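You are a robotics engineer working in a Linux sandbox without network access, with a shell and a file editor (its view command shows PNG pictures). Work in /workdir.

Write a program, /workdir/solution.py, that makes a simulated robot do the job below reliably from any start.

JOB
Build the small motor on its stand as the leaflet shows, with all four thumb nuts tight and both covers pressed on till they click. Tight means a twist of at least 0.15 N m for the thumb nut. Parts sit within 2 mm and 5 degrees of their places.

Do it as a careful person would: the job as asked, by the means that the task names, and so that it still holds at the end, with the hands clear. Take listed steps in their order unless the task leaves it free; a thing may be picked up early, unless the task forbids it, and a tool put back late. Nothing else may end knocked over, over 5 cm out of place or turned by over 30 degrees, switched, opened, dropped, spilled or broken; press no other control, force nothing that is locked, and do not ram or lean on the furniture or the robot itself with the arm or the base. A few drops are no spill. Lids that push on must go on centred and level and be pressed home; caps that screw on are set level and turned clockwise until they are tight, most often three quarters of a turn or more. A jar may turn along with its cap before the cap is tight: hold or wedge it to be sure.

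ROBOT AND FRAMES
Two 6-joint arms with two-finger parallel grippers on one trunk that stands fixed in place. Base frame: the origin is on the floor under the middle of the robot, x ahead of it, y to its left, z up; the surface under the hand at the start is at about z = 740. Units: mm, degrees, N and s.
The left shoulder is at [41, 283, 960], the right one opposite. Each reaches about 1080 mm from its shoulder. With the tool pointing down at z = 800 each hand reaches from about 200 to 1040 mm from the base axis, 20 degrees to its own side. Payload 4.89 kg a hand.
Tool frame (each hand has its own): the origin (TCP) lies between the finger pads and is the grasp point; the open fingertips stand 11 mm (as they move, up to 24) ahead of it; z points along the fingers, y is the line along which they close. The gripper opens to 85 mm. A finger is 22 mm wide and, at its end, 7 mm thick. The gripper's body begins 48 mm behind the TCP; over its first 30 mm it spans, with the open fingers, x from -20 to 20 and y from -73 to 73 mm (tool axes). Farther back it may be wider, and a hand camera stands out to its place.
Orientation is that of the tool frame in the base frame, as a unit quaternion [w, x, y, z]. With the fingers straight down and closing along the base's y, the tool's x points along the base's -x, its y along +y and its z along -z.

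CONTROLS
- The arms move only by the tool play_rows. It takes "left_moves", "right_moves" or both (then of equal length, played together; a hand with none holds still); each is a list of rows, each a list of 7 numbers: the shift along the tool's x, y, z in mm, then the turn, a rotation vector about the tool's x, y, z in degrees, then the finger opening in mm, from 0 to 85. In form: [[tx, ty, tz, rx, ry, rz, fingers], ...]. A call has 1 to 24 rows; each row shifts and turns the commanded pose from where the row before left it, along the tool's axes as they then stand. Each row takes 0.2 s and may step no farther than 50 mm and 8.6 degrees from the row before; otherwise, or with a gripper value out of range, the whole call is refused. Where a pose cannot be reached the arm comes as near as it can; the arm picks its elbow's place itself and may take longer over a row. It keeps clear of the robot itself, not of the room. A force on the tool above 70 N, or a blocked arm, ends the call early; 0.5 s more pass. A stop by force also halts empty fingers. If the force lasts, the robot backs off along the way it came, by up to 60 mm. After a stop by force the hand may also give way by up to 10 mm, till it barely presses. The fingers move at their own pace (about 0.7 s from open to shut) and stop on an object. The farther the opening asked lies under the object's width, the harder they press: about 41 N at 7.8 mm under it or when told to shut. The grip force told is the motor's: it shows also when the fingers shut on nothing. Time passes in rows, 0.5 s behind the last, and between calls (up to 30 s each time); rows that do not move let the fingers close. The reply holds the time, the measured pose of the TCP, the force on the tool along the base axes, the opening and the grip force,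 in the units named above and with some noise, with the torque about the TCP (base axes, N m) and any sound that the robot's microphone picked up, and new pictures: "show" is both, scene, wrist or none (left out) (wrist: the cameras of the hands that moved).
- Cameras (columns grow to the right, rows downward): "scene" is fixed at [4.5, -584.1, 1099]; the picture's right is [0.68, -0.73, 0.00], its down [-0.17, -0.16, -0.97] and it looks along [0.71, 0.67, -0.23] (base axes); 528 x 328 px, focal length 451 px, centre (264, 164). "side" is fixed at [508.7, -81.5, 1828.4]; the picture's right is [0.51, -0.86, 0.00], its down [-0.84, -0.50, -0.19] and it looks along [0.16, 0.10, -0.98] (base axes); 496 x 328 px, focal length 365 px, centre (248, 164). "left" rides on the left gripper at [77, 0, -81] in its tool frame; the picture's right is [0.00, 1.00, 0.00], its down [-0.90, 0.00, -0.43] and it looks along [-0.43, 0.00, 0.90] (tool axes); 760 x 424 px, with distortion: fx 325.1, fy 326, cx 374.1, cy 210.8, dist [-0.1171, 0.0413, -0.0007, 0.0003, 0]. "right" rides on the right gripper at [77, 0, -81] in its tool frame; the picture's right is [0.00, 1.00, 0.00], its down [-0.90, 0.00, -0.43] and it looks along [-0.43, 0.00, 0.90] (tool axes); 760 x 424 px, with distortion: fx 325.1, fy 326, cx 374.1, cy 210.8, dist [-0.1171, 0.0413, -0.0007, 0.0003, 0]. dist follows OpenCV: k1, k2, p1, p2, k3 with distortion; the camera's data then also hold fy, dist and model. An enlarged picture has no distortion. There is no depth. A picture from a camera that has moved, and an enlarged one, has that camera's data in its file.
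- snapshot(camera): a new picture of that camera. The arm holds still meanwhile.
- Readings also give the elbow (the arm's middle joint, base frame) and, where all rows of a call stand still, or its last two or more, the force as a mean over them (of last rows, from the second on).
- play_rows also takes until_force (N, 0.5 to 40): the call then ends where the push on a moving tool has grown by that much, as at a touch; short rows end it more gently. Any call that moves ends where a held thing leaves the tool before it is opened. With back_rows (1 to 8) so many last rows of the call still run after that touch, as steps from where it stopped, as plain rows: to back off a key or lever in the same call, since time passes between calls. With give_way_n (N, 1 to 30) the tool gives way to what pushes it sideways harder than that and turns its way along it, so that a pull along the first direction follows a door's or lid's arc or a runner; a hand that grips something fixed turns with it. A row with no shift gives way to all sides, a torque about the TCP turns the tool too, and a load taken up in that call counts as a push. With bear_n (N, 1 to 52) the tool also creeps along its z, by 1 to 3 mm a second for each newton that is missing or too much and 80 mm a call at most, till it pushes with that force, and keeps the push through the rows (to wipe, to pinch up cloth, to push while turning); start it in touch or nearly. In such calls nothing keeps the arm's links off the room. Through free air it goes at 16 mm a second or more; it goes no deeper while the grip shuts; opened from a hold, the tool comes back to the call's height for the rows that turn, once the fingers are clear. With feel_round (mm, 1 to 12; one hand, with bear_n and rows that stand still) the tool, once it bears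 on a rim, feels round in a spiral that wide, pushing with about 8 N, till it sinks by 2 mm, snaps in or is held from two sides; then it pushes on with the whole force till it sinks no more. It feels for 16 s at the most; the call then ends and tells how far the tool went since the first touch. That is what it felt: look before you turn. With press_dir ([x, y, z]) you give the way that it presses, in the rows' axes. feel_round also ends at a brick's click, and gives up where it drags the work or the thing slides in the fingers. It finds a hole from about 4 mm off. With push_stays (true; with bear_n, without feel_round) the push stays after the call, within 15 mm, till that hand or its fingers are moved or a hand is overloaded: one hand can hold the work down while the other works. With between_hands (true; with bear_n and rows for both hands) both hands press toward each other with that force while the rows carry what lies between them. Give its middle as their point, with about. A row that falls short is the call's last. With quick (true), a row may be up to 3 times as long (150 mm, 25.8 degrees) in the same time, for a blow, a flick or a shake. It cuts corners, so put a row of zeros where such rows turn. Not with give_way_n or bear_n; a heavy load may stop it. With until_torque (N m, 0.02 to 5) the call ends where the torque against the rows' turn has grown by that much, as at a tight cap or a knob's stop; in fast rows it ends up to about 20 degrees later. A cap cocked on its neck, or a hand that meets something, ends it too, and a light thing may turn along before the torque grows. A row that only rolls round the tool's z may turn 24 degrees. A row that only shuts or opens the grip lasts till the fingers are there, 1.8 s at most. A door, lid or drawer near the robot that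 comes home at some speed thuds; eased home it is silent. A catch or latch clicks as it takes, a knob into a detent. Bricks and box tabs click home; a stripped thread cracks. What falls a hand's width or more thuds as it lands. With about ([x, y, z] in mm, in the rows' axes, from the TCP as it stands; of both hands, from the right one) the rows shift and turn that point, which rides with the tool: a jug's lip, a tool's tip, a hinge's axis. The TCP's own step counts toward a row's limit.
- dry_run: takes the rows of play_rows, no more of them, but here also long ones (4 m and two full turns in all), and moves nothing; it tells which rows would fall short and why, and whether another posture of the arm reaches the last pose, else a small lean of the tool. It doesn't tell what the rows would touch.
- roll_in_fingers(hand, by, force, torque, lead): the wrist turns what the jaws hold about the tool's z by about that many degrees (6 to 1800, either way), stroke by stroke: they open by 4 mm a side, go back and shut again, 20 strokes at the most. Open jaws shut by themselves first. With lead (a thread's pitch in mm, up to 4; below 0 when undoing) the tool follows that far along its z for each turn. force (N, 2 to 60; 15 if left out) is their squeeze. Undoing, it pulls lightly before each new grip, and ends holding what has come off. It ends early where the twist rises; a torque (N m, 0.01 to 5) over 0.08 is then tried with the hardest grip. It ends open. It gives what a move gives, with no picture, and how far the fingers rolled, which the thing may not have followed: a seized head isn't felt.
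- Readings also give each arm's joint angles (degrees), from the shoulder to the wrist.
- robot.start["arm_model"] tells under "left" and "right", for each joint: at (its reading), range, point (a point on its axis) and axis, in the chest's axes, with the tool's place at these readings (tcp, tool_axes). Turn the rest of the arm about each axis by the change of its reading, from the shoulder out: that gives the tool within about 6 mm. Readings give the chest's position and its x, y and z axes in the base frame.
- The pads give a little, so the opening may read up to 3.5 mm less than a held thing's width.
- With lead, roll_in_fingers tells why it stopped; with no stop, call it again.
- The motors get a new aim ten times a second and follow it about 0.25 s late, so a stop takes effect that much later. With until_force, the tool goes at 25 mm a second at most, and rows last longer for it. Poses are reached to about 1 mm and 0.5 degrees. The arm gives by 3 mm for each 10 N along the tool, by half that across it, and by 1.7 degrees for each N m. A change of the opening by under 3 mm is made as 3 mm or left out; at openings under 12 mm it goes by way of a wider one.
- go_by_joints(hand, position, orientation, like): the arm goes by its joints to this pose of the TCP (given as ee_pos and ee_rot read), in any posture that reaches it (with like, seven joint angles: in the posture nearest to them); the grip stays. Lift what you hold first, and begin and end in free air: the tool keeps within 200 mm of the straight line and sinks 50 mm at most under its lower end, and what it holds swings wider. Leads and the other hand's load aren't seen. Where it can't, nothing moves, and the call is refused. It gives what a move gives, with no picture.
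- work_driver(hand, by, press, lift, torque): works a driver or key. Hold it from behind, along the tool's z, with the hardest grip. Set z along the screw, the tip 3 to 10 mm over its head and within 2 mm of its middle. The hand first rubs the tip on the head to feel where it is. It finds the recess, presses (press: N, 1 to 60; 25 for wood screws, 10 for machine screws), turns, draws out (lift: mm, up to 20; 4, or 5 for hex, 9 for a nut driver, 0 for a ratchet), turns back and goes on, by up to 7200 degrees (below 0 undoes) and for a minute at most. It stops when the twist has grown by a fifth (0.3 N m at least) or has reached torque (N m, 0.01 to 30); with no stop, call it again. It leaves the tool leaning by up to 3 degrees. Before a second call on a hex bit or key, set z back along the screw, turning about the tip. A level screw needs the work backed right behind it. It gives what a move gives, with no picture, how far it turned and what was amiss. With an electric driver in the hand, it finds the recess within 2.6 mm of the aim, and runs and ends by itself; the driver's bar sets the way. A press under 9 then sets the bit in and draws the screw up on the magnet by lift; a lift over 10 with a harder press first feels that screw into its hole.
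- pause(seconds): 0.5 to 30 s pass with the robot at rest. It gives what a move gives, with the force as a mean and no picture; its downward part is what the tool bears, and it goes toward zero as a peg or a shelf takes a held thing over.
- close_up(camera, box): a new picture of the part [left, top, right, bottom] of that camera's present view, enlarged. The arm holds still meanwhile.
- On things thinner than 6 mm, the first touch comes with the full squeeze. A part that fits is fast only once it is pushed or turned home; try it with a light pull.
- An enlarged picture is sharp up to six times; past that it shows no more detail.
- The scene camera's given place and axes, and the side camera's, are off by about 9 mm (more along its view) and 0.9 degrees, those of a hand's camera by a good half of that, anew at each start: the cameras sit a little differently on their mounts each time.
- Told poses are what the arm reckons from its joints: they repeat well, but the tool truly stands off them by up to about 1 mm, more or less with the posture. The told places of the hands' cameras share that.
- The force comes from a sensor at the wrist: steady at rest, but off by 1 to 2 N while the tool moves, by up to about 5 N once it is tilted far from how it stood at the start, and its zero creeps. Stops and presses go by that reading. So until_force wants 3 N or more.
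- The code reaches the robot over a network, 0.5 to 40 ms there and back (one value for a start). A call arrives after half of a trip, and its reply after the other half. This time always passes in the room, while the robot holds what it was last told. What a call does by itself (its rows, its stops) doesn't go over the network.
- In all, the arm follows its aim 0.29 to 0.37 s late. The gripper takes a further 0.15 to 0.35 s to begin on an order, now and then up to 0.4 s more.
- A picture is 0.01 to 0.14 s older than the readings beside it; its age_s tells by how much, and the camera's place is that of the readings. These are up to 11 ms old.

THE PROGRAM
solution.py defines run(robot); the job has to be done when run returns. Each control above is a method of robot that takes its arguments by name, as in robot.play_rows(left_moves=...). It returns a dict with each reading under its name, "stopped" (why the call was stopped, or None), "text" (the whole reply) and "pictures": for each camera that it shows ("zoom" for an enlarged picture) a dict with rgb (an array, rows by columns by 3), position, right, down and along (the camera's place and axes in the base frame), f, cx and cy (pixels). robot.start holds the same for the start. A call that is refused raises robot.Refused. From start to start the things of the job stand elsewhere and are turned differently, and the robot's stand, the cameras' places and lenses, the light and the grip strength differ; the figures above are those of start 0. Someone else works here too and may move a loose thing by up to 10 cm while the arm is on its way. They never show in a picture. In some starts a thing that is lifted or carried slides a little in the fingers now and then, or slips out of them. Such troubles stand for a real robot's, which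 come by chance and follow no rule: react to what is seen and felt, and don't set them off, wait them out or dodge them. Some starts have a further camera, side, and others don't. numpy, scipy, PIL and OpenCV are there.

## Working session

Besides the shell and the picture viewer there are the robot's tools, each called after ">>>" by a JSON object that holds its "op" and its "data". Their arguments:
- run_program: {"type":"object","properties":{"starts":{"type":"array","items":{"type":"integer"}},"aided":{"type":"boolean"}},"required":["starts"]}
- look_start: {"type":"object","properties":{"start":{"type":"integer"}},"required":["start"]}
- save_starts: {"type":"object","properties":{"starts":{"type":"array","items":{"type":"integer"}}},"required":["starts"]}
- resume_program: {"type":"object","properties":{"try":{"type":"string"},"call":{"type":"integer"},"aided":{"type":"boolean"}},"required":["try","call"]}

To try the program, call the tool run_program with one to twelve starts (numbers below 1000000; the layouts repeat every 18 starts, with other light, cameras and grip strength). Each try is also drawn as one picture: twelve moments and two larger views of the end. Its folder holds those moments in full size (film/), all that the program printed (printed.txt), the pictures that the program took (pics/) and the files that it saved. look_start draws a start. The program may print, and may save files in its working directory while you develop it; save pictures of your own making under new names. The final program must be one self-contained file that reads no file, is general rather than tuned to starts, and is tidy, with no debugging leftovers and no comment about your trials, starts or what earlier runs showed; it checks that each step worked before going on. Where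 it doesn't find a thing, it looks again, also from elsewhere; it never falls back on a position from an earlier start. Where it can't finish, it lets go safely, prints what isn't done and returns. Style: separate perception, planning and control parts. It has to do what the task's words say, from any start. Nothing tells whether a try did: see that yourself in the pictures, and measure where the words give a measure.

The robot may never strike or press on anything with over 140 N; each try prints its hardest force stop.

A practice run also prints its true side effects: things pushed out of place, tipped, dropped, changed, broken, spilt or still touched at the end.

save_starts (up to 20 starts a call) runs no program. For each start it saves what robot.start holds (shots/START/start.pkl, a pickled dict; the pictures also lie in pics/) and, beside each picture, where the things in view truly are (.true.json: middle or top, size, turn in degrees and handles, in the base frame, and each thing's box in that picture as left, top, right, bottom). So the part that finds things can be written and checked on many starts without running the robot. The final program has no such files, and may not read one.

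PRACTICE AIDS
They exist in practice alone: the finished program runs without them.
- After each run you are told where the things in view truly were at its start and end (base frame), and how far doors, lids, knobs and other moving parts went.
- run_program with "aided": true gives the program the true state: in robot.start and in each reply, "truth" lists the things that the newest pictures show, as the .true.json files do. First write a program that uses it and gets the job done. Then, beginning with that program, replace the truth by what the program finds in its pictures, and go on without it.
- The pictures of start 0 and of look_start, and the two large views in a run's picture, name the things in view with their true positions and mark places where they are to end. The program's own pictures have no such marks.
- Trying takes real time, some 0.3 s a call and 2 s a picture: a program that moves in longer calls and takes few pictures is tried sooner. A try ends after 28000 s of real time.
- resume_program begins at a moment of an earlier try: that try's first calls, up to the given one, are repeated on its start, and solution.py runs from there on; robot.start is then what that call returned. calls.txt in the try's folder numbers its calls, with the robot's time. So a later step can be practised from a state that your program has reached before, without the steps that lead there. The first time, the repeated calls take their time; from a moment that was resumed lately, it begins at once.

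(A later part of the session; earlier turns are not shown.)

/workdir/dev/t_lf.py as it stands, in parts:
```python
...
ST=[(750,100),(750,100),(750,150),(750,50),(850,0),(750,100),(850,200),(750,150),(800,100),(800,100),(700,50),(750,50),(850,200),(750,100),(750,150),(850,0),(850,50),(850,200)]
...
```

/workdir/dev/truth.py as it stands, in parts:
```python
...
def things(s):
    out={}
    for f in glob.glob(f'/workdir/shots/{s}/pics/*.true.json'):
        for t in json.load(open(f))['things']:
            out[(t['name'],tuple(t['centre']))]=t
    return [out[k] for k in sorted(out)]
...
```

```bash
cd /workdir; cat runs/016_start10/log.txt | cut -c1-260; echo; cat runs/017_start10/log.txt | cut -c1-400
```

```text
[0] stand 0.97 <[690.67  53.33 784.4 ] r[0. 0. 0.]>
[6] pads <[0.77 3.99 6.04] r[-0.16 -0.34 -0.07]> 0.88
[12] joint right <[1.26 3.88 6.08] r[-0.23 -0.58 -0.01]> 0.86 <[700.2   49.61 784.82] r[0.  0.  0.1]>
[18] pads <[-0.21  4.73 -1.27] r[-0.06 -0.19  0.14]> 0.97
[24] joint left <[ 0.05  4.46 -1.24] r[-0.23 -0.32  0.16]> 0.84 <[700.12  49.21 783.22] r[ 0.    0.   -0.05]>
[27] leaflet 0.85 [217.9   33.99 -43.22] 4.45
[29] missing (thumb nut) <[769.62 238.85 740.  ] r[ 0.    0.   -0.08]> parts ((terminal box lid [496. 335.] 1.00) (capacitor [647. 351.] 0.71) (terminal block [494. 131.] 0.89) (spacer sleeve [598. 176.] 0.77) (bearing [537.  86.] 0.81) (bearing [760. 306.] 0.
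[29] CHECKPOINT start real 118.75 cpu 18.58
[29] plan bearing left lean 4.00 width 32.00 <[537.16  86.32 769.24] r[ 0. -4.  0.]> <[699.81  49.21 815.96] r[-0.   -4.   -0.05]> 21.12
[31] on bench <[537.41  86.54 738.82] r[0. 0. 0.]> 0.78 343
[33] down None [-0.07  1.02 -0.34] [-0.1 -0.4  0.4]
[34] shut 31.20 41.10 [0.1 0.1 0. ] [ 0.13  0.82 -0.14]
[35] held [-0.68 -0.    0.02  0.    0.    0.  ] 0.92 275
[37] held [-0.01 -0.01  0.01  0.06  0.02  0.  ] 0.94 274
[38] stand here [ 0.24  0.05 -0.06  0.    0.   -0.03] 0.76 450
[38] CHECKPOINT over bearing real 180.26 cpu 21.62
[39] above [ 0.08  0.02 10.45] [-0.1 -0.1 -0.4]
[40] lower 4.50 False [-0.02 -0.08  4.35] [ 0.2 -0.1  0.1]
[41] lower 3 False [-0.02 -0.28  3.65] [ 0.3 -0.3  1.1]
[42] lower -8 True [-0.02 -0.28  3.65] [0.2 0.  0.8]
[43] held [-0.33 -0.    0.32  0.09 -0.64  0.  ] 0.84 276
[47] top touch True [0.3  0.46 0.91] [ 0.6 -0.2  1.2]
[48] top pressed 15 [0.3  0.46 0.81] [-2.8  1.6 14.3] ()
[49] top pressed 40 [0.9  0.46 0.71] [-12.5   4.   39.1] ()
[51] CHECKPOINT done bearing real 241.15 cpu 21.79
[51] plan stator left lean 0.00 width 82.50 <[784.47 462.12 792.04] r[0. 0. 0.]> <[700.12  49.21 835.25] r[ 0.    0.   -0.05]> 6.88
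[53] on bench <[784.61 462.74 738.82] r[0. 0. 0.]> 0.82 327
[55] on bench <[784.46 462.73 738.82] r[0. 0. 0.]> 0.43 267
[57] parts ((stator [784. 463.] 0.72)) missing (thumb nut)
[57] TROUBLE it isn't where it was
[57] plan stator left lean 0.00 width 82.50 <[784.44 462.61 792.04] r[0. 0. 0.]> <[700.12  49.21 835.25] r[ 0.    0.   -0.05]> 6.88
[59] on bench <[784.69 462.95 738.82] r[0. 0. 0.]> 0.78 327
[61] on bench <[784.69 462.74 738.82] r[0. 0. 0.]> 0.50 271
[65] down None [-0.27  0.2  -0.86] [-0.2  0.1  0.1]
[66] shut 82.70 40.90 [-1.2 -0.2  1.9] [-0.47  0.2  -0.86]
[67] held [-0.15 -0.18  0.41  0.    0.    0.  ] 0.74 152
[70] held [ 0.05 -0.01  0.14  0.06  0.02  0.  ] 0.61 152
[71] stand here [ 0.09  0.2  -0.02  0.    0.   -0.05] 0.71 265
[71] CHECKPOINT over stator real 318.51 cpu 24.47
[73] above [-0.21  0.14  4.9 ] [ 0.1 -0.5 -6.4]
[74] lower -0.50 False [ 0.49 -0.06 -0.1 ] [ 0.1 -0.3 -6.6]
[75] lower -8 True [ 0.19  0.24 -1.3 ] [ 0.   0.  -5.2]
[76] held [ 0.04 -0.03  0.08  0.13  0.22  0.  ] 0.61 152
[79] CHECKPOINT done stator real 350.00 cpu 24.61
[79] plan rotor left lean 0.00 width 10.00 <[666.66 208.76 881.5 ] r[0. 0. 0.]> <[700.12  49.21 896.72] r[ 0.    0.   -0.05]> 4.91
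[81] on bench <[667.78 209.9  738.82] r[0. 0. 0.]> 0.74 484
[83] down None [ 0.45 -0.42  0.31] [0.  0.  0.2]
[84] shut 9.90 40.50 [ 0.3 -0.3  0.4] [ 0.45 -0.42  0.41]
[85] held [-0.16 -0.94  0.32  0.    0.    0.  ] 0.54 384
[87] held [ 0.1  -0.16 -0.1  -0.2   0.27  0.  ] 0.53 389
[88] stand here [-0.06  0.21  0.04  0.    0.    0.03] 0.69 334
[88] CHECKPOINT over rotor real 383.42 cpu 25.31
[91] above [-0.21 -0.05 41.29] [ 0.   0.1 -3.8]
[92] lower 35.00 False [ 0.09  0.25 33.79] [ 0.2 -0.1 -4.1]
[93] lower 3 False [-0.11  0.25  3.49] [ 0.4 -0.7 -3.7]
[94] lower -8 True [ 0.19  0.25 -2.91] [ 0.1 -0.1 -2.1]
[95] held [-0.43 -0.12  0.61 -0.25 -0.23  0.  ] 0.59 369
[98] CHECKPOINT done rotor real 434.40 cpu 25.50
[98] plan bearing left lean 0.00 width 32.00 <[762.03 309.04 768.53] r[  0.   0. -75.]> <[700.12  49.21 877.75] r[ 0.    0.   -0.05]> 9.61
[100] on bench <[762.17 308.9  738.82] r[  0.   0. -75.]> 0.80 343
[102] down None [-0.48  0.35  0.3 ] [ 0.1 -0.1 -0.3]
[103] shut 31.70 40.90 [-0.3  0.  -0.1] [-0.68  0.05  0.4 ]
[104] held [-0.7  -0.03  0.01  0.    0.    0.  ] 0.90 259
[106] held [-0.02  0.04  0.02 -0.    0.06  0.  ] 0.90 258
[107] stand here [ 0.01 -0.12  0.14  0.    0.   -0.1 ] 0.72 225
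[107] CHECKPOINT over bearing real 478.05 cpu 27.04
[108] above [-0.03 -0.05 40.23] [0. 0. 0.]
[109] lower 35.00 False [-0.13  0.05 35.03] [-0.1  0.1  0.2]
[110] lower 3 False [0.17 0.25 2.73] [-0.2  0.6  0.1]
[111] lower -8 True [ 0.27  0.25 -2.17] [ 0.1 -0.2  1.1]
[112] held [-0.17 -0.    0.31  0.04  0.16  0.  ] 0.85 260
[116] top touch True [-0.33  0.14 -1.24] [0.2 0.3 1.7]
[117] top pressed 15 [-0.23 -0.06 -1.24] [-2.2  1.4 14.5] ()
[118] top pressed 40 [ 0.27 -0.56 -1.24] [-6.1  3.7 38.5] ()
[120] CHECKPOINT done bearing real 582.80 cpu 27.24
[120] plan rear end shield right lean 0.00 width 41.00 <[ 871.15 -287.78  775.51] r[  0.     0.   -16.06]> <[700.12  49.21 879.73] r[ 0.    0.   -0.05]> 9.40
[123] on bench <[ 870.5  -287.92  740.42] r[ 0.  0. 74.]> 0.73 581
[125] down None [-0.61 -0.52 -0.32] [-0.1 -0.4  0.3]
[126] shut 41.10 40.60 [ 0.  -0.7  0.1] [-0.71 -0.52 -0.22]
[127] held [ 0.54 -0.01 -0.55  0.    0.    0.09] 0.68 345
[129] held [ 0.04  0.02 -0.1   0.01 -0.2  -0.01] 0.64 347
[130] stand here [-0.14 -0.07 -0.17  0.    0.   -0.01] 0.91 144
[130] CHECKPOINT over rear end shield real 637.56 cpu 29.04
[137] above [ 0.   -0.57 34.33] [-0.5 -0.5 -1.6]
[138] lower 29.00 False [ 0.2  -0.37 29.73] [-0.2 -0.9 -1.5]
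[139] lower 3 False [ 0.3  -0.27  3.03] [-0.6 -0.4 -0.7]
[140] lower -8 True [ 0.3  -0.27 -0.77] [-0.5 -0.7  0.9]
[141] held [-0.11 -0.02 -0.02 -0.   -1.16 -0.03] 0.61 347
[144] CHECKPOINT done rear end shield real 713.67 cpu 29.23
[144] plan spacer sleeve left lean 0.00 width 12.90 <[598.18 175.87 767.49] r[0. 0. 0.]> <[735.16  84.18 882.71] r[ 0.    0.   -0.05]> 16.90
[147] on bench <[598.59 176.62 738.82] r[0. 0. 0.]> 0.72 144
[149] down None [-0.61 -0.54  0.31] [0.  0.1 0.6]
[150] shut 12.80 40.40 [-0.2 -0.1  0.6] [-0.61 -0.54  0.41]
[151] held [-0.26 -0.13 -0.09  0.    0.    0.  ] 0.53 118
[153] held [-0.02 -0.06 -0.01  0.01  0.01  0.  ] 0.62 110
[154] stand here [ 0.19  0.36 -0.17  0.    0.    0.04] 0.74 141
[154] CHECKPOINT over spacer sleeve real 775.92 cpu 36.99
[157] above [-0.14 -0.17 26.89] [-0.2  0.3  0.4]
[158] lower 21.00 False [ 0.06 -0.07 20.79] [-0.4  0.   0.7]
[159] lower 3 False [ 0.06 -0.27  2.69] [-0.2  0.1  0.7]
[160] lower -8 True [-0.04 -0.27 -0.91] [-0.4  0.1  0.7]
[161] held [ 0.1   0.01 -0.09 -0.02  0.47  0.  ] 0.55 112
[164] CHECKPOINT done spacer sleeve real 818.73 cpu 37.13
[164] plan spacer sleeve right lean 0.00 width 12.90 <[ 525.98 -341.27  767.49] r[0. 0. 0.]> <[735.09  14.18 882.71] r[ 0.    0.   -0.05]> 16.96
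[167] on bench <[ 525.65 -341.07  740.42] r[0. 0. 0.]> 0.79 144
[169] down None [-0.34 -0.13 -0.2 ] [-0.2 -0.6  0. ]
[170] shut 12.10 41.20 [-0.4 -0.5  0. ] [-0.34 -0.13 -0.1 ]
[171] held [ 0.25  0.01 -0.08  0.    0.    0.  ] 0.80 96
[173] held [ 0.03  0.03 -0.04  0.    0.01  0.  ] 0.75 96
[174] stand here [-0.16 -0.14 -0.    0.    0.   -0.13] 0.74 146
[174] CHECKPOINT over spacer sleeve real 880.33 cpu 43.48
[181] above [ 0.27 -0.41 26.35] [-0.1 -0.8 -0.1]
[182] lower 21.00 False [-0.03  0.09 22.65] [-0.7 -1.   2.3]
[183] lower 21.00 False [-0.13  0.19 20.15] [-0.4 -0.8  0.6]
[184] lower 3 False [-0.03 -0.11  2.55] [-0.3 -1.   0.2]
[185] lower -8 True [-0.33 -0.21  0.15] [ 0.  -0.9  0.3]
[186] held [ 0.18  0.01 -0.24 -0.01  0.17  0.  ] 0.62 98
[189] CHECKPOINT done spacer sleeve real 937.59 cpu 43.64
[189] plan spacer sleeve right lean 0.00 width 12.90 <[ 642.79 -151.64  767.49] r[0. 0. 0.]> <[665.09  14.24 882.71] r[ 0.    0.   -0.05]> 16.90
[191] on bench <[ 642.72 -151.63  740.42] r[0. 0. 0.]> 0.81 144
[193] down None [-0.09 -0.18  0.21] [ 0.1 -0.7  0.5]
[194] shut 12.10 41.00 [-0.1 -0.5  0.7] [-0.09 -0.18  0.21]
[195] held [ 0.03  0.01 -0.12  0.    0.    0.  ] 0.77 93
[197] held [ 0.05  0.05 -0.07 -0.01 -0.    0.  ] 0.74 97
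[198] stand here [-0.08 -0.07  0.02  0.    0.    0.11] 0.86 199
[198] CHECKPOINT over spacer sleeve real 976.26 cpu 48.12
[202] above [ 0.12 -0.19 26.56] [ 0.3 -1.   0.4]
[203] lower 21.00 False [-0.08 -0.39 21.26] [ 0.  -0.7  0.2]
[204] lower 3 False [-0.08 -0.29  2.96] [ 0.3 -0.5  0.5]
[205] lower -8 True [-0.38 -0.49 -0.44] [ 0.  -0.9  1.4]
[206] held [ 0.29 -0.03 -0.39 -0.01  0.15  0.  ] 0.63 98
[209] CHECKPOINT done spacer sleeve real 1020.56 cpu 48.25
[209] plan spacer sleeve left lean 0.00 width 12.90 <[ 559.59 -139.17  767.49] r[ 0.  0. 45.]> <[665.16  84.24 882.71] r[ 0.    0.   -0.05]> 18.01
[212] on bench <[ 559.11 -139.32  738.82] r[ 0.  0. 45.]> 0.75 144
[214] down None [0.01 0.38 0.18] [-0.3  0.2  1. ]
[215] shut 12.30 40.60 [-0.3  0.1  1.1] [0.01 0.38 0.28]
[216] held [-0.62  0.06 -0.14  0.    0.    0.  ] 0.41 92
[218] held [ 0.   -0.04 -0.05 -0.    0.02  0.  ] 0.52 93
[219] stand here [-0.18 -0.16  0.06  0.    0.   -0.09] 0.70 191
[219] CHECKPOINT over spacer sleeve real 1068.71 cpu 50.90
[226] above [-0.4   0.4  26.86] [-0.2  0.   0.2]
[227] lower 21.00 False [-0.3   0.2  21.46] [-0.3  0.   2.2]
[228] lower 3 False [0.   0.3  2.16] [-0.4 -0.2  0.7]
[229] lower -8 True [ 0.3   0.4  -1.24] [-0.2  0.   0.9]
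[230] held [ 0.21 -0.01 -0.29  0.03  0.27  0.  ] 0.47 89
[233] CHECKPOINT done spacer sleeve real 1125.50 cpu 51.05
[233] plan thumb nut left lean 0.00 width 21.40 <[579.67 -94.59 766.26] r[0. 0. 0.]> <[735.16  84.18 893.48] r[ 0.    0.   14.95]> 9.13
[235] on bench <[579.23 -94.76 738.82] r[0. 0. 0.]> 0.86 219
[237] down None [ 0.35  0.51 -0.7 ] [-0.4 -0.1  0.7]
[238] shut 21.60 40.60 [-0.7 -0.3  0.6] [-0.05 -0.19 -0.4 ]
[239] held [-0.56 -0.04 -0.08  0.    0.    0.  ] 0.88 181
[241] held [-0.02 -0.01 -0.02 -0.03 -0.    0.  ] 0.90 181
[242] stand here [ 0.09  0.25 -0.12  0.    0.   -0.01] 0.75 107
[242] CHECKPOINT over thumb nut real 1163.59 cpu 54.54
[242] END real 1163.59 cpu 54.54

[247] above [-0.15  0.1  14.5 ] [-0.2 -0.5  0.1] [ 0.06 -0.02  0.01]
[248] touch True [0.35 0.3  3.8 ] [-0.8  0.2  0.9] [-0.01 -0.12  0.01]
[250] turn None [0.11 0.86 4.65] -33.72 [0.8 2.7 4.9] [-0.03  0.    0.02] left joints allow a turn about the tool's z of: [150.0, -190.0]
[251] turn None [0.81 1.16 4.45] -81.72 [2.  4.4 4.9] [-0.01 -0.06  0.02] left joints allow a turn about the tool's z of: [110.0, -240.0]
[252] turn None [1.11 0.96 4.35] -129.95 [5.  2.3 2. ] [ 0.04 -0.01  0.02] left joints allow a turn about the tool's z of: [60.0, -280.0]
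[254] roll 379.00 None [-0.27  0.08  3.29] -129.69 32.30 [-0.5  0.5  0.5] [-0.07 -0.09 -0.01] fingers rolled: 360.0 | strokes: 3
[255] nut at [-0.24  0.33  3.18] 0.90
[256] roll 431.00 None [1.05 0.04 2.96] -129.84 32.30 [-0.1  0.3  0.1] [-0.04 -0.01 -0.01] fingers rolled: 720.0 | strokes: 5
[257] nut at [ 0.19 -0.1   1.44] 0.92
[258] roll 493.10 None [0.17 0.72 2.68] -169.67 32.30 [-1.1  0.3  0.3] [-0.05 -0.15 -0.02] fingers rolled: 940.0 | strokes: 6
[259] nut at [ 0.06  0.47 -1.02] 0.81
[260] CHECKPOINT nut done real 1863.00 cpu 1.87
[260] plan encoder wheel right lean 0.00 width 18.00 <[ 727.22 -127.93  769.39] r[0. 0. 0.]> <[700.12  49.21 897.11] r[ 0.    0.   -0.05]> 10.41
[263] on bench <[ 726.97 -128.05  740.42] r[0. 0. 0.]> 0.86 262
[265] down None [-0.31 -0.67 -0.06] [ 0.2 -1.2  0.3]
[266] shut 18.00 41.00 [ 0.3 -0.9  0.2] [-0.31 -0.57 -0.06]
[267] held [ 0.08  0.09 -0.01  0.    0.    0.  ] 0.70 180
[269] held [-0.11 -0.    0.06  0.02 -0.1   0.  ] 0.76 180
[270] stand here [ 0.05  0.19 -0.29  0.    0.    0.02] 0.80 150
[270] CHECKPOINT over encoder wheel real 1898.90 cpu 3.59
[273] above [-0.16  0.14 20.63] [ 0.2 -1.1 -0.2]
[274] lower 15 False [ 0.14  0.24 14.43] [ 1.7 -0.6 -0.1]
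[275] lower 3 False [0.24 0.24 2.83] [ 0.8 -1.  -0.1]
[276] lower -8 True [0.64 0.24 0.23] [ 0.5 -1.   0.7]
[277] held [-0.23 -0.03  0.39  0.05 -0.47  0.  ] 0.70 186
[280] CHECKPOINT done encoder wheel real 1947.32 cpu 3.74
[280] plan encoder cover right lean 0.00 width 46.00 <[ 695.72 -400.33  781.77] r[0. 0. 0.]> <[700.12  49.21 896.99] r[ 0.    0.   -0.05]> 7.19
[282] on bench <[ 694.78 -400.52  740.42] r[0. 0. 0.]> 0.51 312
[284] down None [ 0.09 -0.1  -0.11] [ 0.6 -1.1  0.3]
[285] shut 46.90 40.50 [ 0.5 -1.3  0.4] [ 0.09 -0.2  -0.01]
[286] held [ 0.03  0.04 -0.34  0.    0.    0.  ] 0.63 208
[288] held [ 0.17  0.04 -0.33 -0.01  0.05  0.  ] 0.58 207
[289] stand here [ 0.05  0.28 -0.28  0.    0.    0.01] 0.77 136
[289] CHECKPOINT over encoder cover real 1982.21 cpu 4.75
[290] above [-0.15 -0.22 34.62] [ 0.3 -1.   0.1]
[291] lower 29 False [-0.15 -0.42 29.52] [ 0.1 -1.4  0.1]
[292] lower 3 True [-0.25 -0.02 10.72] [ 0.  -0.8 -0.2]
[293] felt [-0.95 -1.52  2.32] [ 0.4 -0.5  1. ] stopped in row 3 (right hand): it sank and bears again, or is held from two sides; the commanded pose is now the measured one 0.0, 1.0]]
stopped in row 3 (right hand): it sank and bears again, or is held from two sides; the commanded pose is now the measured one
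[294] lower -8 True [-0.95 -1.42  2.32] [ 0.3 -0.8  0.9]
[295] held [ 0.43 -0.   -0.93  0.05 -0.17  0.  ] 0.67 208
[300] top touch True [ 0.06  0.07 -0.64] [ 0.6 -0.9  1.4]
[301] top pressed 15 [ 0.36  0.07 -1.14] [-1.2 -2.  13.3] ()
[302] top pressed 40 [-0.34 -0.03 -2.44] [-5.5 -5.  37.8] (: snap)
[304] CHECKPOINT done encoder cover real 2173.34 cpu 5.01
[304] END real 2173.34 cpu 5.01
```

```bash
cd /workdir; cat dev/t_lf.py; echo ------; cat dev/t_plan.py; echo -----; cat dev/lib.py; echo ----; cat dev/pm.py; ls shots | head -30; cat dev/truth.py
```

```text
from lib import *
import time
ST=[(750,100),(750,100),(750,150),(750,50),(850,0),(750,100),(850,200),(750,150),(800,100),(800,100),(700,50),(750,50),(850,200),(750,100),(750,150),(850,0),(850,50),(850,200)]
if __name__=='__main__':
  ims=[]; L={}
  for s in range(18):
    st=upright((*ST[s],784.4)); o=[]
    for cam in ('side','left'):
        v=View(loadpic(f'/workdir/shots/{s}/pics/000_{cam}.png')); t=time.time(); sc,p=find_leaflet(v,st); o.append((round(sc,2),(p.p-st.p)[:2].round().tolist(),round(p.yaw,1)))
        if cam=='side':
            im=v.rgb[...,::-1].copy(); cv2.polylines(im,[v.project((p@LEAFLET_FRONT).apply([(0,-214,0),(0,214,0),(0,214,305),(0,-214,305)])).astype('i4')],True,(255,0,255)); ims.append(im[20:250,130:430]); L[s]=p
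    print(s,o,round(time.time()-t,1))
  pickle.dump(L,open('leaflets.pkl','wb'))
  cv2.imwrite('/workdir/v/m.png',cv2.resize(np.vstack([np.hstack(ims[i:i+6]) for i in range(0,18,6)]),None,fx=.8,fy=.8))
------
from lib import *
import time
from t_lf import ST
NAMES={'ball bearing':BEARING,'finned stator':STATOR,'motor rotor':ROTOR,'rear end shield':SHIELD,'spacer sleeve':SLEEVE,'encoder wheel':WHEEL,'run capacitor':CAPACITOR,'terminal block':BLOCK,'thumb nut':NUT,'encoder cover':COVER,'terminal box lid':LID}
def layout(s):
    b=Bench(); b.stand=upright((*ST[s],784.4)); b.leaflet=pickle.load(open('/workdir/dev/leaflets.pkl','rb'))[s]; b.post=upright((ST[s][0]+70,ST[s][1]+190,740))
    for f in glob.glob(f'/workdir/shots/{s}/pics/*.true.json'):
        for t in json.load(open(f))['things']:
            p=upright((*t['centre'][:2],740),t['yaw'])
            if not any(np.linalg.norm(q.pose.p-p.p)<5 for q in b.loose): b.loose.append(Part(NAMES[t['name']],p,1))
    v=View(loadpic(f'/workdir/shots/{s}/pics/000_side.png')); v.screens=b.obstacles()[:3]
    c=colour_map(v)
    for k in (LID,COVER):
        if not any(p.kind is k for p in b.loose):
            best=(0,None)
            for sd in seeds(v,c,k.patches,740,30):
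                if min(np.linalg.norm((q.p-sd)[:2]) for _,q in b.obstacles())>45:
                    best=max(best,match_patches(v,c,k.patches,k.shape,upright(sd),10,2,np.arange(0,k.period or 1,10.)),key=lambda t:t[0])
            if best[0]: b.loose.append(Part(k,best[1],best[0]))
    return b
if __name__=='__main__':
  for s in map(int,sys.argv[1:]):
    b=layout(s); o=[]; t0=time.process_time()
    for seat in SEATS:
        parts=[p for p in b.loose if p.kind is seat.kind]
        plans=[q for q in (plan_fitting(p,seat,b.stand,b.obstacles(p)) for p in parts) if q]
        q=min(plans,key=lambda q:q.cost,default=None); n=seat.kind.name.split()[-1][:4]
        if not parts: o.append(n+'?')
        elif q is None or q.grip.lean>14:
            r=plan_relay(q.part if q else parts[0],seat,b.stand,b.obstacles(q.part if q else parts[0]))
            o.append(f"{n}:{q and (q.grip.side[0]+str(int(q.grip.lean))+'/'+str(int(q.cost)))}>RELAY{r and (r.grip.side[0]+str(int(r.grip.lean))+'/'+str(int(r.cost)))}"); b.loose.remove(q.part if q else parts[0])
        else:
            b.loose.remove(q.part)
            if q.grip.lean or q.cost>25: o.append(f"{n}:{q.grip.side[0]}{int(q.grip.lean)}/{int(q.cost)}")
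        if seat.kind is NUT:
            k=plan_stroke(seat.pose(b.stand).p,list(SIDES),b.obstacles()); o.append(f"[{k and (k.grip.side[0]+str(int(k.grip.lean))+':'+str(int(k.first-k.last)))}]")
        if seat.kind is COVER or seat is SEATS[3]:
            k=plan_press(seat.pose(b.stand).raised(seat.kind.height),list(SIDES),b.obstacles()); o.append(f"P{k and k[0].side[0]+str(int(k[0].lean))}")
        b.fitted.append(seat)
        if seat.kind is LID: o.append(str(plan_lid_press(b.stand,list(SIDES))))
    print(s,ST[s],' '.join(o),'t',round(time.process_time()-t0),flush=True)
-----
import glob,pickle,sys,os,json
sys.path.insert(0,'/workdir/dev')
from mont import mont
for f in sorted(glob.glob('/workdir/dev/src/*.py')): exec(compile(open(f).read(),f,'exec'))
np.set_printoptions(precision=2,suppress=True,linewidth=170)
def note(*a): pass
def checkpoint(*a): pass
def rundir(r): return sorted(glob.glob(f'/workdir/runs/{r}*'))[0]
def pic(r,n):
    d=pickle.load(open(f'{rundir(r)}/p{n:04d}.cam','rb')); d['rgb']=cv2.imread(f'{rundir(r)}/p{n:04d}.png')[...,::-1].copy(); return d
def loadpic(path):
    d=json.load(open(path[:-4]+'.json')); d={k:(np.array(v) if isinstance(v,list) else v) for k,v in d.items()}
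    d['rgb']=cv2.imread(path)[...,::-1].copy(); return d
def draw(view,items,crop=None,zoom=1,gain=1):
    im=np.clip(view.rgb[...,::-1]*float(gain),0,255).astype('u1')
    im=cv2.resize(im,None,fx=zoom,fy=zoom,interpolation=cv2.INTER_CUBIC); allp=[]
    for shape,pose in items:
        P,N=edges_in_view(view,shape,pose); px=(view.project(pose.apply(P))+.5)*zoom-.5; allp.append(px)
        for u in px: cv2.circle(im,(int(u[0]*16),int(u[1]*16)),12,(255,0,255),-1,cv2.LINE_AA,4)
    if crop and len(np.vstack(allp)):
        a=np.vstack(allp); lo=np.maximum(a.min(0)-crop,0).astype(int); hi=(a.max(0)+crop).astype(int); im=im[lo[1]:hi[1],lo[0]:hi[0]]
    return im
def heat(views,poses,fn,A,B,blur=0.12,occl=None):
    """score of edges fn(a,b) over a grid; returns array"""
    H=np.zeros((len(B),len(A)))
    for v,pose in zip(views,poses):
        sg=max(blur*v.scale(pose.p),1.0); im=v.tones(sg)
        for j,b in enumerate(B):
            S=np.stack([fn(a,b) for a in A])
            px=v.project(pose.apply(S[...,:3])); t=unit(v.project(pose.apply(S[...,:3]+.1*S[...,3:]))-px); n=t[...,::-1]*(1,-1)
            g=np.linalg.norm(read_pixels(im,px+n*sg*.7)-read_pixels(im,px-n*sg*.7),axis=-1)*v.shows(px)
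            H[j]+=(g/(g+.4)).sum(1)/np.maximum(v.shows(px).sum(1),1)
    return H/len(views)
def peaks(H,A,B,n=12):
    m=(H==ndimage.maximum_filter(H,5)); j,i=np.nonzero(m); o=np.argsort(-H[j,i])[:n]
    return ' '.join(f'({A[i[k]]:.2f},{B[j[k]]:.2f}):{H[j[k],i[k]]:.2f}' for k in o)
_a=np.radians(np.arange(0,360,4.))
def circ(r,z): return np.column_stack([r*np.cos(_a),r*np.sin(_a),z+0*_a,-np.sin(_a),np.cos(_a),0*_a])
def sq(h,z,c=10,hy=None):
    t=np.linspace(-1,1,24); o=[]; hy=hy or h
    for s in(-1,1):
        o.append(np.column_stack([t*(h-c),0*t+s*hy,0*t+z,0*t+1,0*t,0*t])); o.append(np.column_stack([0*t+s*h,t*(hy-c),0*t+z,0*t,0*t+1,0*t]))
    return np.vstack(o)
PAL=np.array([(60,110,60),(0,0,0),(200,200,200),(0,200,255),(0,0,255),(255,60,0),(0,255,0),(120,60,120)],'u1')
def hand_screen(v,w): return (Shape([],hand_solids(w)[:8]),v.told@CAMERA_MOUNT.inverse())
import re
def mounts(r):
    o={}
    for l in open(f'{rundir(r)}/log.txt'):
        m=re.search(r'joint (\w+) <\[(.*?)\] r\[(.*?)\]> \S+ <\[(.*?)\] r\[(.*?)\]>',l)
        if m:
            v=[np.array(g.split(),float) for g in m.groups()[1:]]; o[m[1]]=(Pose(v[0],turn(*v[1])),Pose(v[2],turn(*v[3])))
    return o
def vw(r,n,mount,w=85):
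    v=View(pic(r,n),mount); v.tool=v.told@CAMERA_MOUNT.inverse(); v.screens=[(Shape([],hand_solids(w)[:8]),v.tool)]; return v
----
"""pm.py RUN calls... [-c cols] [-s scale] : montage of the program's pictures by call number (turned upright)"""
import argparse,glob
from mont import mont
a=argparse.ArgumentParser(); a.add_argument('run'); a.add_argument('ids',nargs='+'); a.add_argument('-c',type=int,default=3); a.add_argument('-s',type=float,default=.6); a.add_argument('-o',default='m')
a=a.parse_args(); d=sorted(glob.glob(f'/workdir/runs/{a.run}*'))[0]; fs=[]
for i in a.ids:
    lo,hi=(map(int,i.split('-')) if '-' in i else (int(i),int(i)))
    for k in range(lo,hi+1): fs+=glob.glob(f'{d}/p{k:04d}.png')
mont(fs,f'/workdir/v/{a.o}.png',min(a.c,len(fs)),True,a.s)
0
1
10
11
12
13
14
15
16
17
2
3
4
5
6
7
8
9
import json,glob,sys,pickle
def things(s):
    out={}
    for f in glob.glob(f'/workdir/shots/{s}/pics/*.true.json'):
        for t in json.load(open(f))['things']:
            out[(t['name'],tuple(t['centre']))]=t
    return [out[k] for k in sorted(out)]
if __name__=='__main__':
    for s in range(18):
        print('---',s)
        print('; '.join(f"{t['name'].split()[-1]} {[int(x) for x in t['centre'][:2]]}{int(t['yaw']) if t['name'].split()[-1] in('stator','shield','capacitor','block') else ''}" for t in things(s)))
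    for t in things(1): print(t)
    d=pickle.load(open('/workdir/shots/0/start.pkl','rb'))
    for k,v in d.items():
        if k!='pictures': print(k,v)
    for k,v in d['pictures'].items(): print(k,{a:b for a,b in v.items() if a!='rgb'})
```

```bash
cd /workdir; sed -i 's/^ST=.*/ST=[(750,100),(750,100),(750,150),(750,50),(850,0),(800,100),(850,200),(750,150),(850,100),(800,100),(700,50),(750,50),(850,200),(750,100),(750,150),(850,0),(850,50),(850,200)]/' dev/t_lf.py; cd dev; (timeout 500 python t_lf.py && timeout 300 python t_plan.py 5 8 9) 2>&1 | cut -c1-330
```

```text
0 [(1.0, [200.0, -92.0], -3.0), (0.0, [388.0, -71.0], 18.0)] 0.8
1 [(1.0, [230.0, -47.0], 6.5), (0.8, [230.0, -52.0], 7.0)] 0.9
2 [(1.0, [222.0, 33.0], -1.5), (0.83, [223.0, 16.0], -1.0)] 0.8
3 [(0.99, [207.0, -52.0], 6.0), (0.87, [222.0, -50.0], 3.5)] 0.9
4 [(1.0, [236.0, 42.0], 16.5), (0.0, [248.0, 63.0], 15.0)] 0.8
5 [(1.0, [216.0, 42.0], 7.5), (1.0, [226.0, 46.0], 8.0)] 0.9
6 [(1.0, [240.0, 109.0], 4.0), (0.0, [254.0, 72.0], 15.0)] 0.8
7 [(1.0, [196.0, 110.0], 1.5), (0.88, [201.0, 106.0], 2.5)] 1.0
8 [(0.99, [200.0, -3.0], 9.0), (0.0, [392.0, 162.0], 9.0)] 0.8
9 [(1.0, [248.0, -4.0], -0.5), (0.0, [260.0, 144.0], -6.0)] 1.0
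10 [(1.0, [209.0, 96.0], 3.5), (0.9, [204.0, 100.0], 6.0)] 0.8
11 [(1.0, [230.0, 3.0], 5.0), (0.0, [272.0, 102.0], -18.0)] 1.0
12 [(0.99, [230.0, -12.0], 0.0), (0.0, [284.0, 162.0], -18.0)] 0.8
13 [(0.99, [227.0, 96.0], -7.5), (0.83, [228.0, 84.0], -6.5)] 1.0
14 [(1.0, [234.0, -3.0], -0.5), (0.0, [290.0, 159.0], 9.0)] 0.8
15 [(0.99, [215.0, -119.0], 5.0), (0.0, [251.0, 90.0], -18.0)] 0.9
16 [(0.99, [209.0, -77.0], -7.5), (0.0, [356.0, 162.0], 3.0)] 0.8
17 [(1.0, [228.0, -30.0], 1.0), (0.0, [371.0, -18.0], 3.0)] 1.0
5 (800, 100) capa:None>RELAYl8/37 ('left', -90.0, 0.0) bear:l4/20 Pl0 shie:r4/12 slee:r22/29>RELAYr22/35 slee:l8/38 slee? [l0:324] [l0:324] [l0:324] nut:r4/10 [l0:324] whee:l4/14 Pl0 t 27
8 (850, 100) ('left', -90.0, 0.0) bear:l4/21 Pl0 roto:l22/16>RELAYl22/21 bear:l36/36>RELAYl36/41 shie:r14/17 slee:l4/21 slee:r22/28>RELAYr22/33 [l0:324] nut:r4/10 [l0:324] nut:r14/17 [l0:324] nut:r36/28>RELAYr36/33 [l0:324] whee:r14/19 cove:r14/16 Pl0 t 28
9 (800, 100) capa:None>RELAYl0/27 ('left', -90.0, 0.0) bear:l4/22 Pl0 shie:r8/14 slee:l22/29>RELAYl22/34 [l0:324] [l0:324] nut:r8/12 [l0:324] nut:r22/19>RELAYr22/24 [l0:324] Pl0 t 32
```

```bash
cd /workdir; cat runs/016_start1/log.txt | cut -c1-250 | sed -n 8,75p; grep -n "" runs/017_start10/replies.txt | sed -n 1,60p | cut -c1-200
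```

```text
[29] CHECKPOINT start real 104.63 cpu 17.59
[29] plan terminal block left lean 0.00 width 18.00 <[586.08 112.01 778.19] r[ 0.    0.   15.44]> <[677.31  84.22 819.37] r[ 0.    0.   89.98]> 23.04
[31] on bench <[585.69 111.83 740.07] r[ 0.    0.   15.19]> 0.79 261
[33] down None [-0.13  0.44 -0.47] [-0.2 -0.4  0.1]
[34] shut 17.90 39.20 [-0.1 -0.3  0.1] [ 0.07  0.54 -0.57]
[35] held [ 0.04 -0.11  0.06  0.    0.   -0.96] 0.61 188
[37] held [ 0.11  0.09 -0.05  0.15  0.13  0.14] 0.69 199
[38] stand here [-0.47 -0.45 -0.36  0.    0.    0.02] 0.64 547
[38] CHECKPOINT over terminal block real 160.48 cpu 20.01
[39] above [ 0.07 -0.27 14.93] [-0.4  0.2  0. ]
[40] lower 9.10 False [ 0.67 -0.27  9.23] [ 0.6 -0.1  0.3]
[41] lower 3 False [ 0.17 -0.17  2.13] [ 0.2 -0.1  0.2]
[42] lower -1.00 False [ 0.37 -0.07  0.43] [-0.2 -0.4  2.5]
[43] lower -1.00 False [ 0.37 -0.07  0.43] [-0.7 -0.1  5.1]
[44] lower -1.00 True [ 0.47 -0.17  0.43] [0.1 0.5 1.9]
[45] held [ 0.15  0.06 -0.02  0.3   2.11  0.14] 0.50 206
[48] CHECKPOINT done terminal block real 194.16 cpu 20.15
[48] plan capacitor left lean 0.00 width 18.00 <[612.18   2.63 779.39] r[ 0.    0.   73.86]> <[677.32 110.22 820.57] r[ 0.    0.   89.98]> 20.04
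[50] on bench <[611.7    0.93 740.07] r[ 0.    0.   74.21]> 0.77 195
[52] down None [-0.75 -0.24 -0.43] [0.2 0.4 0.2]
[53] shut 17.90 39.10 [0.5 0.  0.1] [-0.75 -0.34 -0.43]
[54] held [ 0.32  0.17 -0.29  0.    0.   -0.87] 0.65 125
[56] held [ 0.22  0.03  0.    0.12 -0.1  -0.19] 0.73 124
[57] stand here [-0.24 -0.09 -0.26  0.    0.   -0.01] 0.68 610
[57] CHECKPOINT over capacitor real 226.94 cpu 22.03
[60] above [ 0.13  0.07 14.15] [-0.1  0.1  0.2]
[61] lower 9.10 False [ 0.33 -0.33  8.95] [0.7 0.7 0. ]
[62] lower 3 False [ 0.23 -0.23  2.75] [-0.2  0.1  0.3]
[63] lower -1.00 True [-0.07 -0.23  0.85] [ 0.  -0.1  0.7]
[64] held [ 0.65 -0.02  0.08  0.2   1.55 -0.36] 0.57 121
[67] CHECKPOINT done capacitor real 255.79 cpu 22.16
[67] plan terminal box lid left lean 0.00 width 59.20 <[616.58 384.46 769.21] r[  0.    -0.   -35.48]> <[677.31  98.72 815.18] r[ 0.    0.   -0.02]> 10.15
[69] on bench <[616.03 385.62 740.07] r[ 0.    0.   54.31]> 0.94 313
[71] down None [-0.41 -0.06 -0.25] [0.  0.7 0.5]
[72] shut 59.50 38.10 [0.1 0.4 0.2] [-0.41 -0.06 -0.15]
[73] held [ 0.21 -0.13 -0.53  0.    0.    0.01] 0.79 214
[75] held [ 0.06 -0.02  0.    0.06  0.51  0.11] 0.81 216
[76] stand here [0. 0. 0. 0. 0. 0.] 0.00 0
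[76] CHECKPOINT over terminal box lid real 296.98 cpu 22.98
[78] above [ 0.04  0.03 11.07] [ 0.5  0.7 -0.2]
[79] lower 6.00 False [-0.06  0.13  7.97] [-0.7  0.9  3.2]
[80] lower 6.00 False [-0.36  0.03  5.97] [-2.3 -1.3  4.4]
[81] lower 3 False [-0.76 -0.07  2.77] [-2.2  0.2  4.5]
[82] lower -1.00 True [-0.46 -0.57  2.37] [-1.  -1.2  3.4]
[83] held [-0.11  0.    0.25  0.06  0.33  0.08] 0.80 215
[86] CHECKPOINT done terminal box lid real 335.73 cpu 23.13
[88] shield [-0.03 -0.13  2.83 -0.55 -1.83 -0.05] 0.63 747
[90] touch True [0.87 0.13 3.53]
[90] press 10 on lid 0.59 [0.87 0.13 3.53] [-0.13  0.16  0.36] [-0.4  0.3  1.3] [0.   0.   0.02] 85.20 ()
[91] press 18 on lid 0.02 [1.47 0.13 1.73] [ 0.05 -1.15  0.51] [1.9 1.3 5.9] [ 0.11 -0.29  0.05] 86.10 ()
[92] press 25 on lid 7.56 [ 2.97  0.13 -0.37] [-0.06 -2.04  0.27] [ 3.9  0.9 16.5] [ 0.09 -0.08 -0.01] 86.80 ()
[93] press 31 on lid 18.30 [ 2.77 -0.17 -1.27] [ 0.03 -2.77  0.35] [-1.3  0.4 31. ] [0.13 0.31 0.02] 86.80 (: snap)
[97] shield [-0.38  0.28 -0.32  0.01 -0.06 -0.09] 0.85 747
[97] END real 380.61 cpu 23.75
1:[243] play_rows real=3.5 left_moves=2x[-0.32 -1.79  8.79  0.03  0.16  0.1 ]0.0
2:    t: 340.8
3:    left_ee_pos: [733.6, 84.6, 906.8]
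4:    left_ee_rot: [-0.003, -0.128, 0.992, 0.001]
5:    left_ft_force: [-0.4, 0.2, 0.9]
6:    left_wrist_torque: [-0.03, -0.06, 0.01]
7:    left_width: 21.6
8:    left_grasp_force: 41.1
9:    right_ee_pos: [561.4, -640.0, 1000.2]
10:    right_ee_rot: [0.003, -0.001, 1.0, -0.002]
11:    right_ft_force: [0.1, -0.9, 0.0]
12:    right_wrist_torque: [0.12, 0.0, 0.01]
13:    right_width: 20.0
14:    right_grasp_force: 0.3
15:    left joints allow a turn about the tool's z of: [200.0, -140.0]
16:[244] play_rows real=2.5 left_moves=1x[-0.04 -0.43 -0.5  -0.15 -0.21  0.1 ]0.0
17:    t: 341.6
18:    left_ee_pos: [733.5, 84.5, 907.7]
19:    left_ee_rot: [-0.003, -0.128, 0.992, 0.001]
20:    left_ft_force: [-0.3, 0.2, 0.5]
21:    left_wrist_torque: [-0.02, -0.05, 0.0]
22:    left_width: 21.6
23:    left_grasp_force: 41.1
24:    right_ee_pos: [561.4, -640.0, 1000.2]
25:    right_ee_rot: [0.003, 0.0, 1.0, -0.002]
26:    right_ft_force: [-0.1, -0.9, -0.2]
27:    right_wrist_torque: [0.12, -0.03, 0.01]
28:    right_width: 20.0
29:    right_grasp_force: 0.1
30:    left joints allow a turn about the tool's z of: [200.0, -140.0]
31:[245] play_rows real=2.6 left_moves=1x[-0.1  -0.22  0.24 -0.01 -0.08  0.08]0.0
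32:    t: 342.5
33:    left_ee_pos: [734.3, 83.7, 907.6]
34:    left_ee_rot: [0.0, -0.128, 0.992, 0.004]
35:    left_ft_force: [-0.4, 0.1, 0.5]
36:    left_wrist_torque: [-0.01, -0.05, 0.01]
37:    left_width: 21.6
38:    left_grasp_force: 40.8
39:    right_ee_pos: [561.4, -640.1, 1000.2]
40:    right_ee_rot: [0.003, 0.0, 1.0, -0.002]
41:    right_ft_force: [0.1, -1.0, -0.1]
42:    right_wrist_torque: [0.13, 0.0, 0.01]
43:    right_width: 20.0
44:    right_grasp_force: 0.0
45:    left joints allow a turn about the tool's z of: [200.0, -140.0]
46:[246] play_rows real=2.7 left_moves=1x[0.24 0.37 0.18 0.07 0.19 0.18]0.0
47:    t: 343.3
48:    left_ee_pos: [733.6, 84.5, 907.4]
49:    left_ee_rot: [-0.002, -0.124, 0.992, 0.001]
50:    left_ft_force: [-0.5, -0.4, 0.0]
51:    left_wrist_torque: [0.05, -0.07, 0.0]
52:    left_width: 21.6
53:    left_grasp_force: 41.0
54:    right_ee_pos: [561.4, -640.0, 1000.2]
55:    right_ee_rot: [0.003, -0.001, 1.0, -0.002]
56:    right_ft_force: [0.0, -1.2, -0.4]
57:    right_wrist_torque: [0.16, -0.01, 0.01]
58:    right_width: 20.0
59:    right_grasp_force: 0.1
60:    left joints allow a turn about the tool's z of: [200.0, -140.0]
```

```bash
cd /workdir/dev; cat > /tmp/r.py <<'E'
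import sys; sys.path.insert(0,'/workdir/dev')
from truth import things
from t_lf import ST
import numpy as np
A=[];B=[]
for s in range(18):
    P=np.array([t['centre'][:2] for t in things(s)]); R=P-ST[s]
    print(s,len(P),P.min(0).round(),P.max(0).round(),R.min(0).round(),R.max(0).round())
E
python /tmp/r.py; cat t_sv2.py | head -40; grep -h -i "stopped\|heard" ../runs/0*/replies.txt | sed 's/[0-9.]\+/N/g' | sort | uniq -c | sort -rn | head -20
```

```text
0 16 [ 533. -314.] [885. 394.] [-217. -414.] [135. 294.]
1 16 [ 557. -260.] [901. 476.] [-193. -360.] [151. 376.]
2 16 [ 546. -353.] [924. 522.] [-204. -503.] [174. 372.]
3 16 [ 567. -380.] [851. 445.] [-183. -430.] [101. 395.]
4 16 [ 630. -385.] [968. 395.] [-220. -385.] [118. 395.]
5 16 [ 617. -293.] [936. 475.] [-183. -393.] [136. 375.]
6 16 [ 641. -192.] [997. 471.] [-209. -392.] [147. 271.]
7 16 [ 559. -242.] [937. 569.] [-191. -392.] [187. 419.]
8 16 [ 679. -334.] [994. 349.] [-171. -434.] [144. 249.]
9 16 [ 617. -241.] [981. 436.] [-183. -341.] [181. 336.]
10 16 [ 495. -341.] [870. 464.] [-205. -391.] [170. 414.]
11 16 [ 565. -329.] [886. 475.] [-185. -379.] [136. 425.]
12 16 [ 653. -177.] [1014.  593.] [-197. -377.] [164. 393.]
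13 16 [ 543. -207.] [922. 456.] [-207. -307.] [172. 356.]
14 16 [ 535. -295.] [876. 504.] [-215. -445.] [126. 354.]
15 16 [ 649. -484.] [994. 407.] [-201. -484.] [144. 407.]
16 16 [ 627. -344.] [1029.  333.] [-223. -394.] [179. 283.]
17 16 [ 648. -161.] [977. 569.] [-202. -361.] [127. 369.]
from t_sv import *
for r in sys.argv[1:]:
    b,vs,ns=survey(r); t=time.process_time()
    for v in vs[2:]+vs[:2]: b.update(v)
    print(r,'missing',[k.name for k in b.missing()],'extra',[(k.name,[(p.pose.p[:2].round().tolist(),round(p.score,2)) for p in b.loose if p.kind is k]) for k in KINDS if sum(p.kind is k for p in b.loose)>k.count],'low',[(p.kind.name,round(p.score,2)) for p in b.loose if p.score<.6],round(time.process_time()-t))
    pickle.dump((b.stand,b.leaflet,b.post,[(p.kind.name,p.pose) for p in b.loose]),open(f'/workdir/dev/map_{r}.pkl','wb'))
     26     stopped in row N (left hand): the force on the tool changed by as much as was asked; the commanded pose now lies on the row's line, as far along as the tool got
      7     stopped in row N (right hand): the force on the tool changed by as much as was asked; the commanded pose now lies on the row's line, as far along as the tool got
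      3     stopped in row N (left hand): the held thing left the tool; the commanded pose is now the measured one
      3     heard: snap
      1     stopped in row N (right hand): it sank and bears again, or is held from two sides; the commanded pose is now the measured one
```

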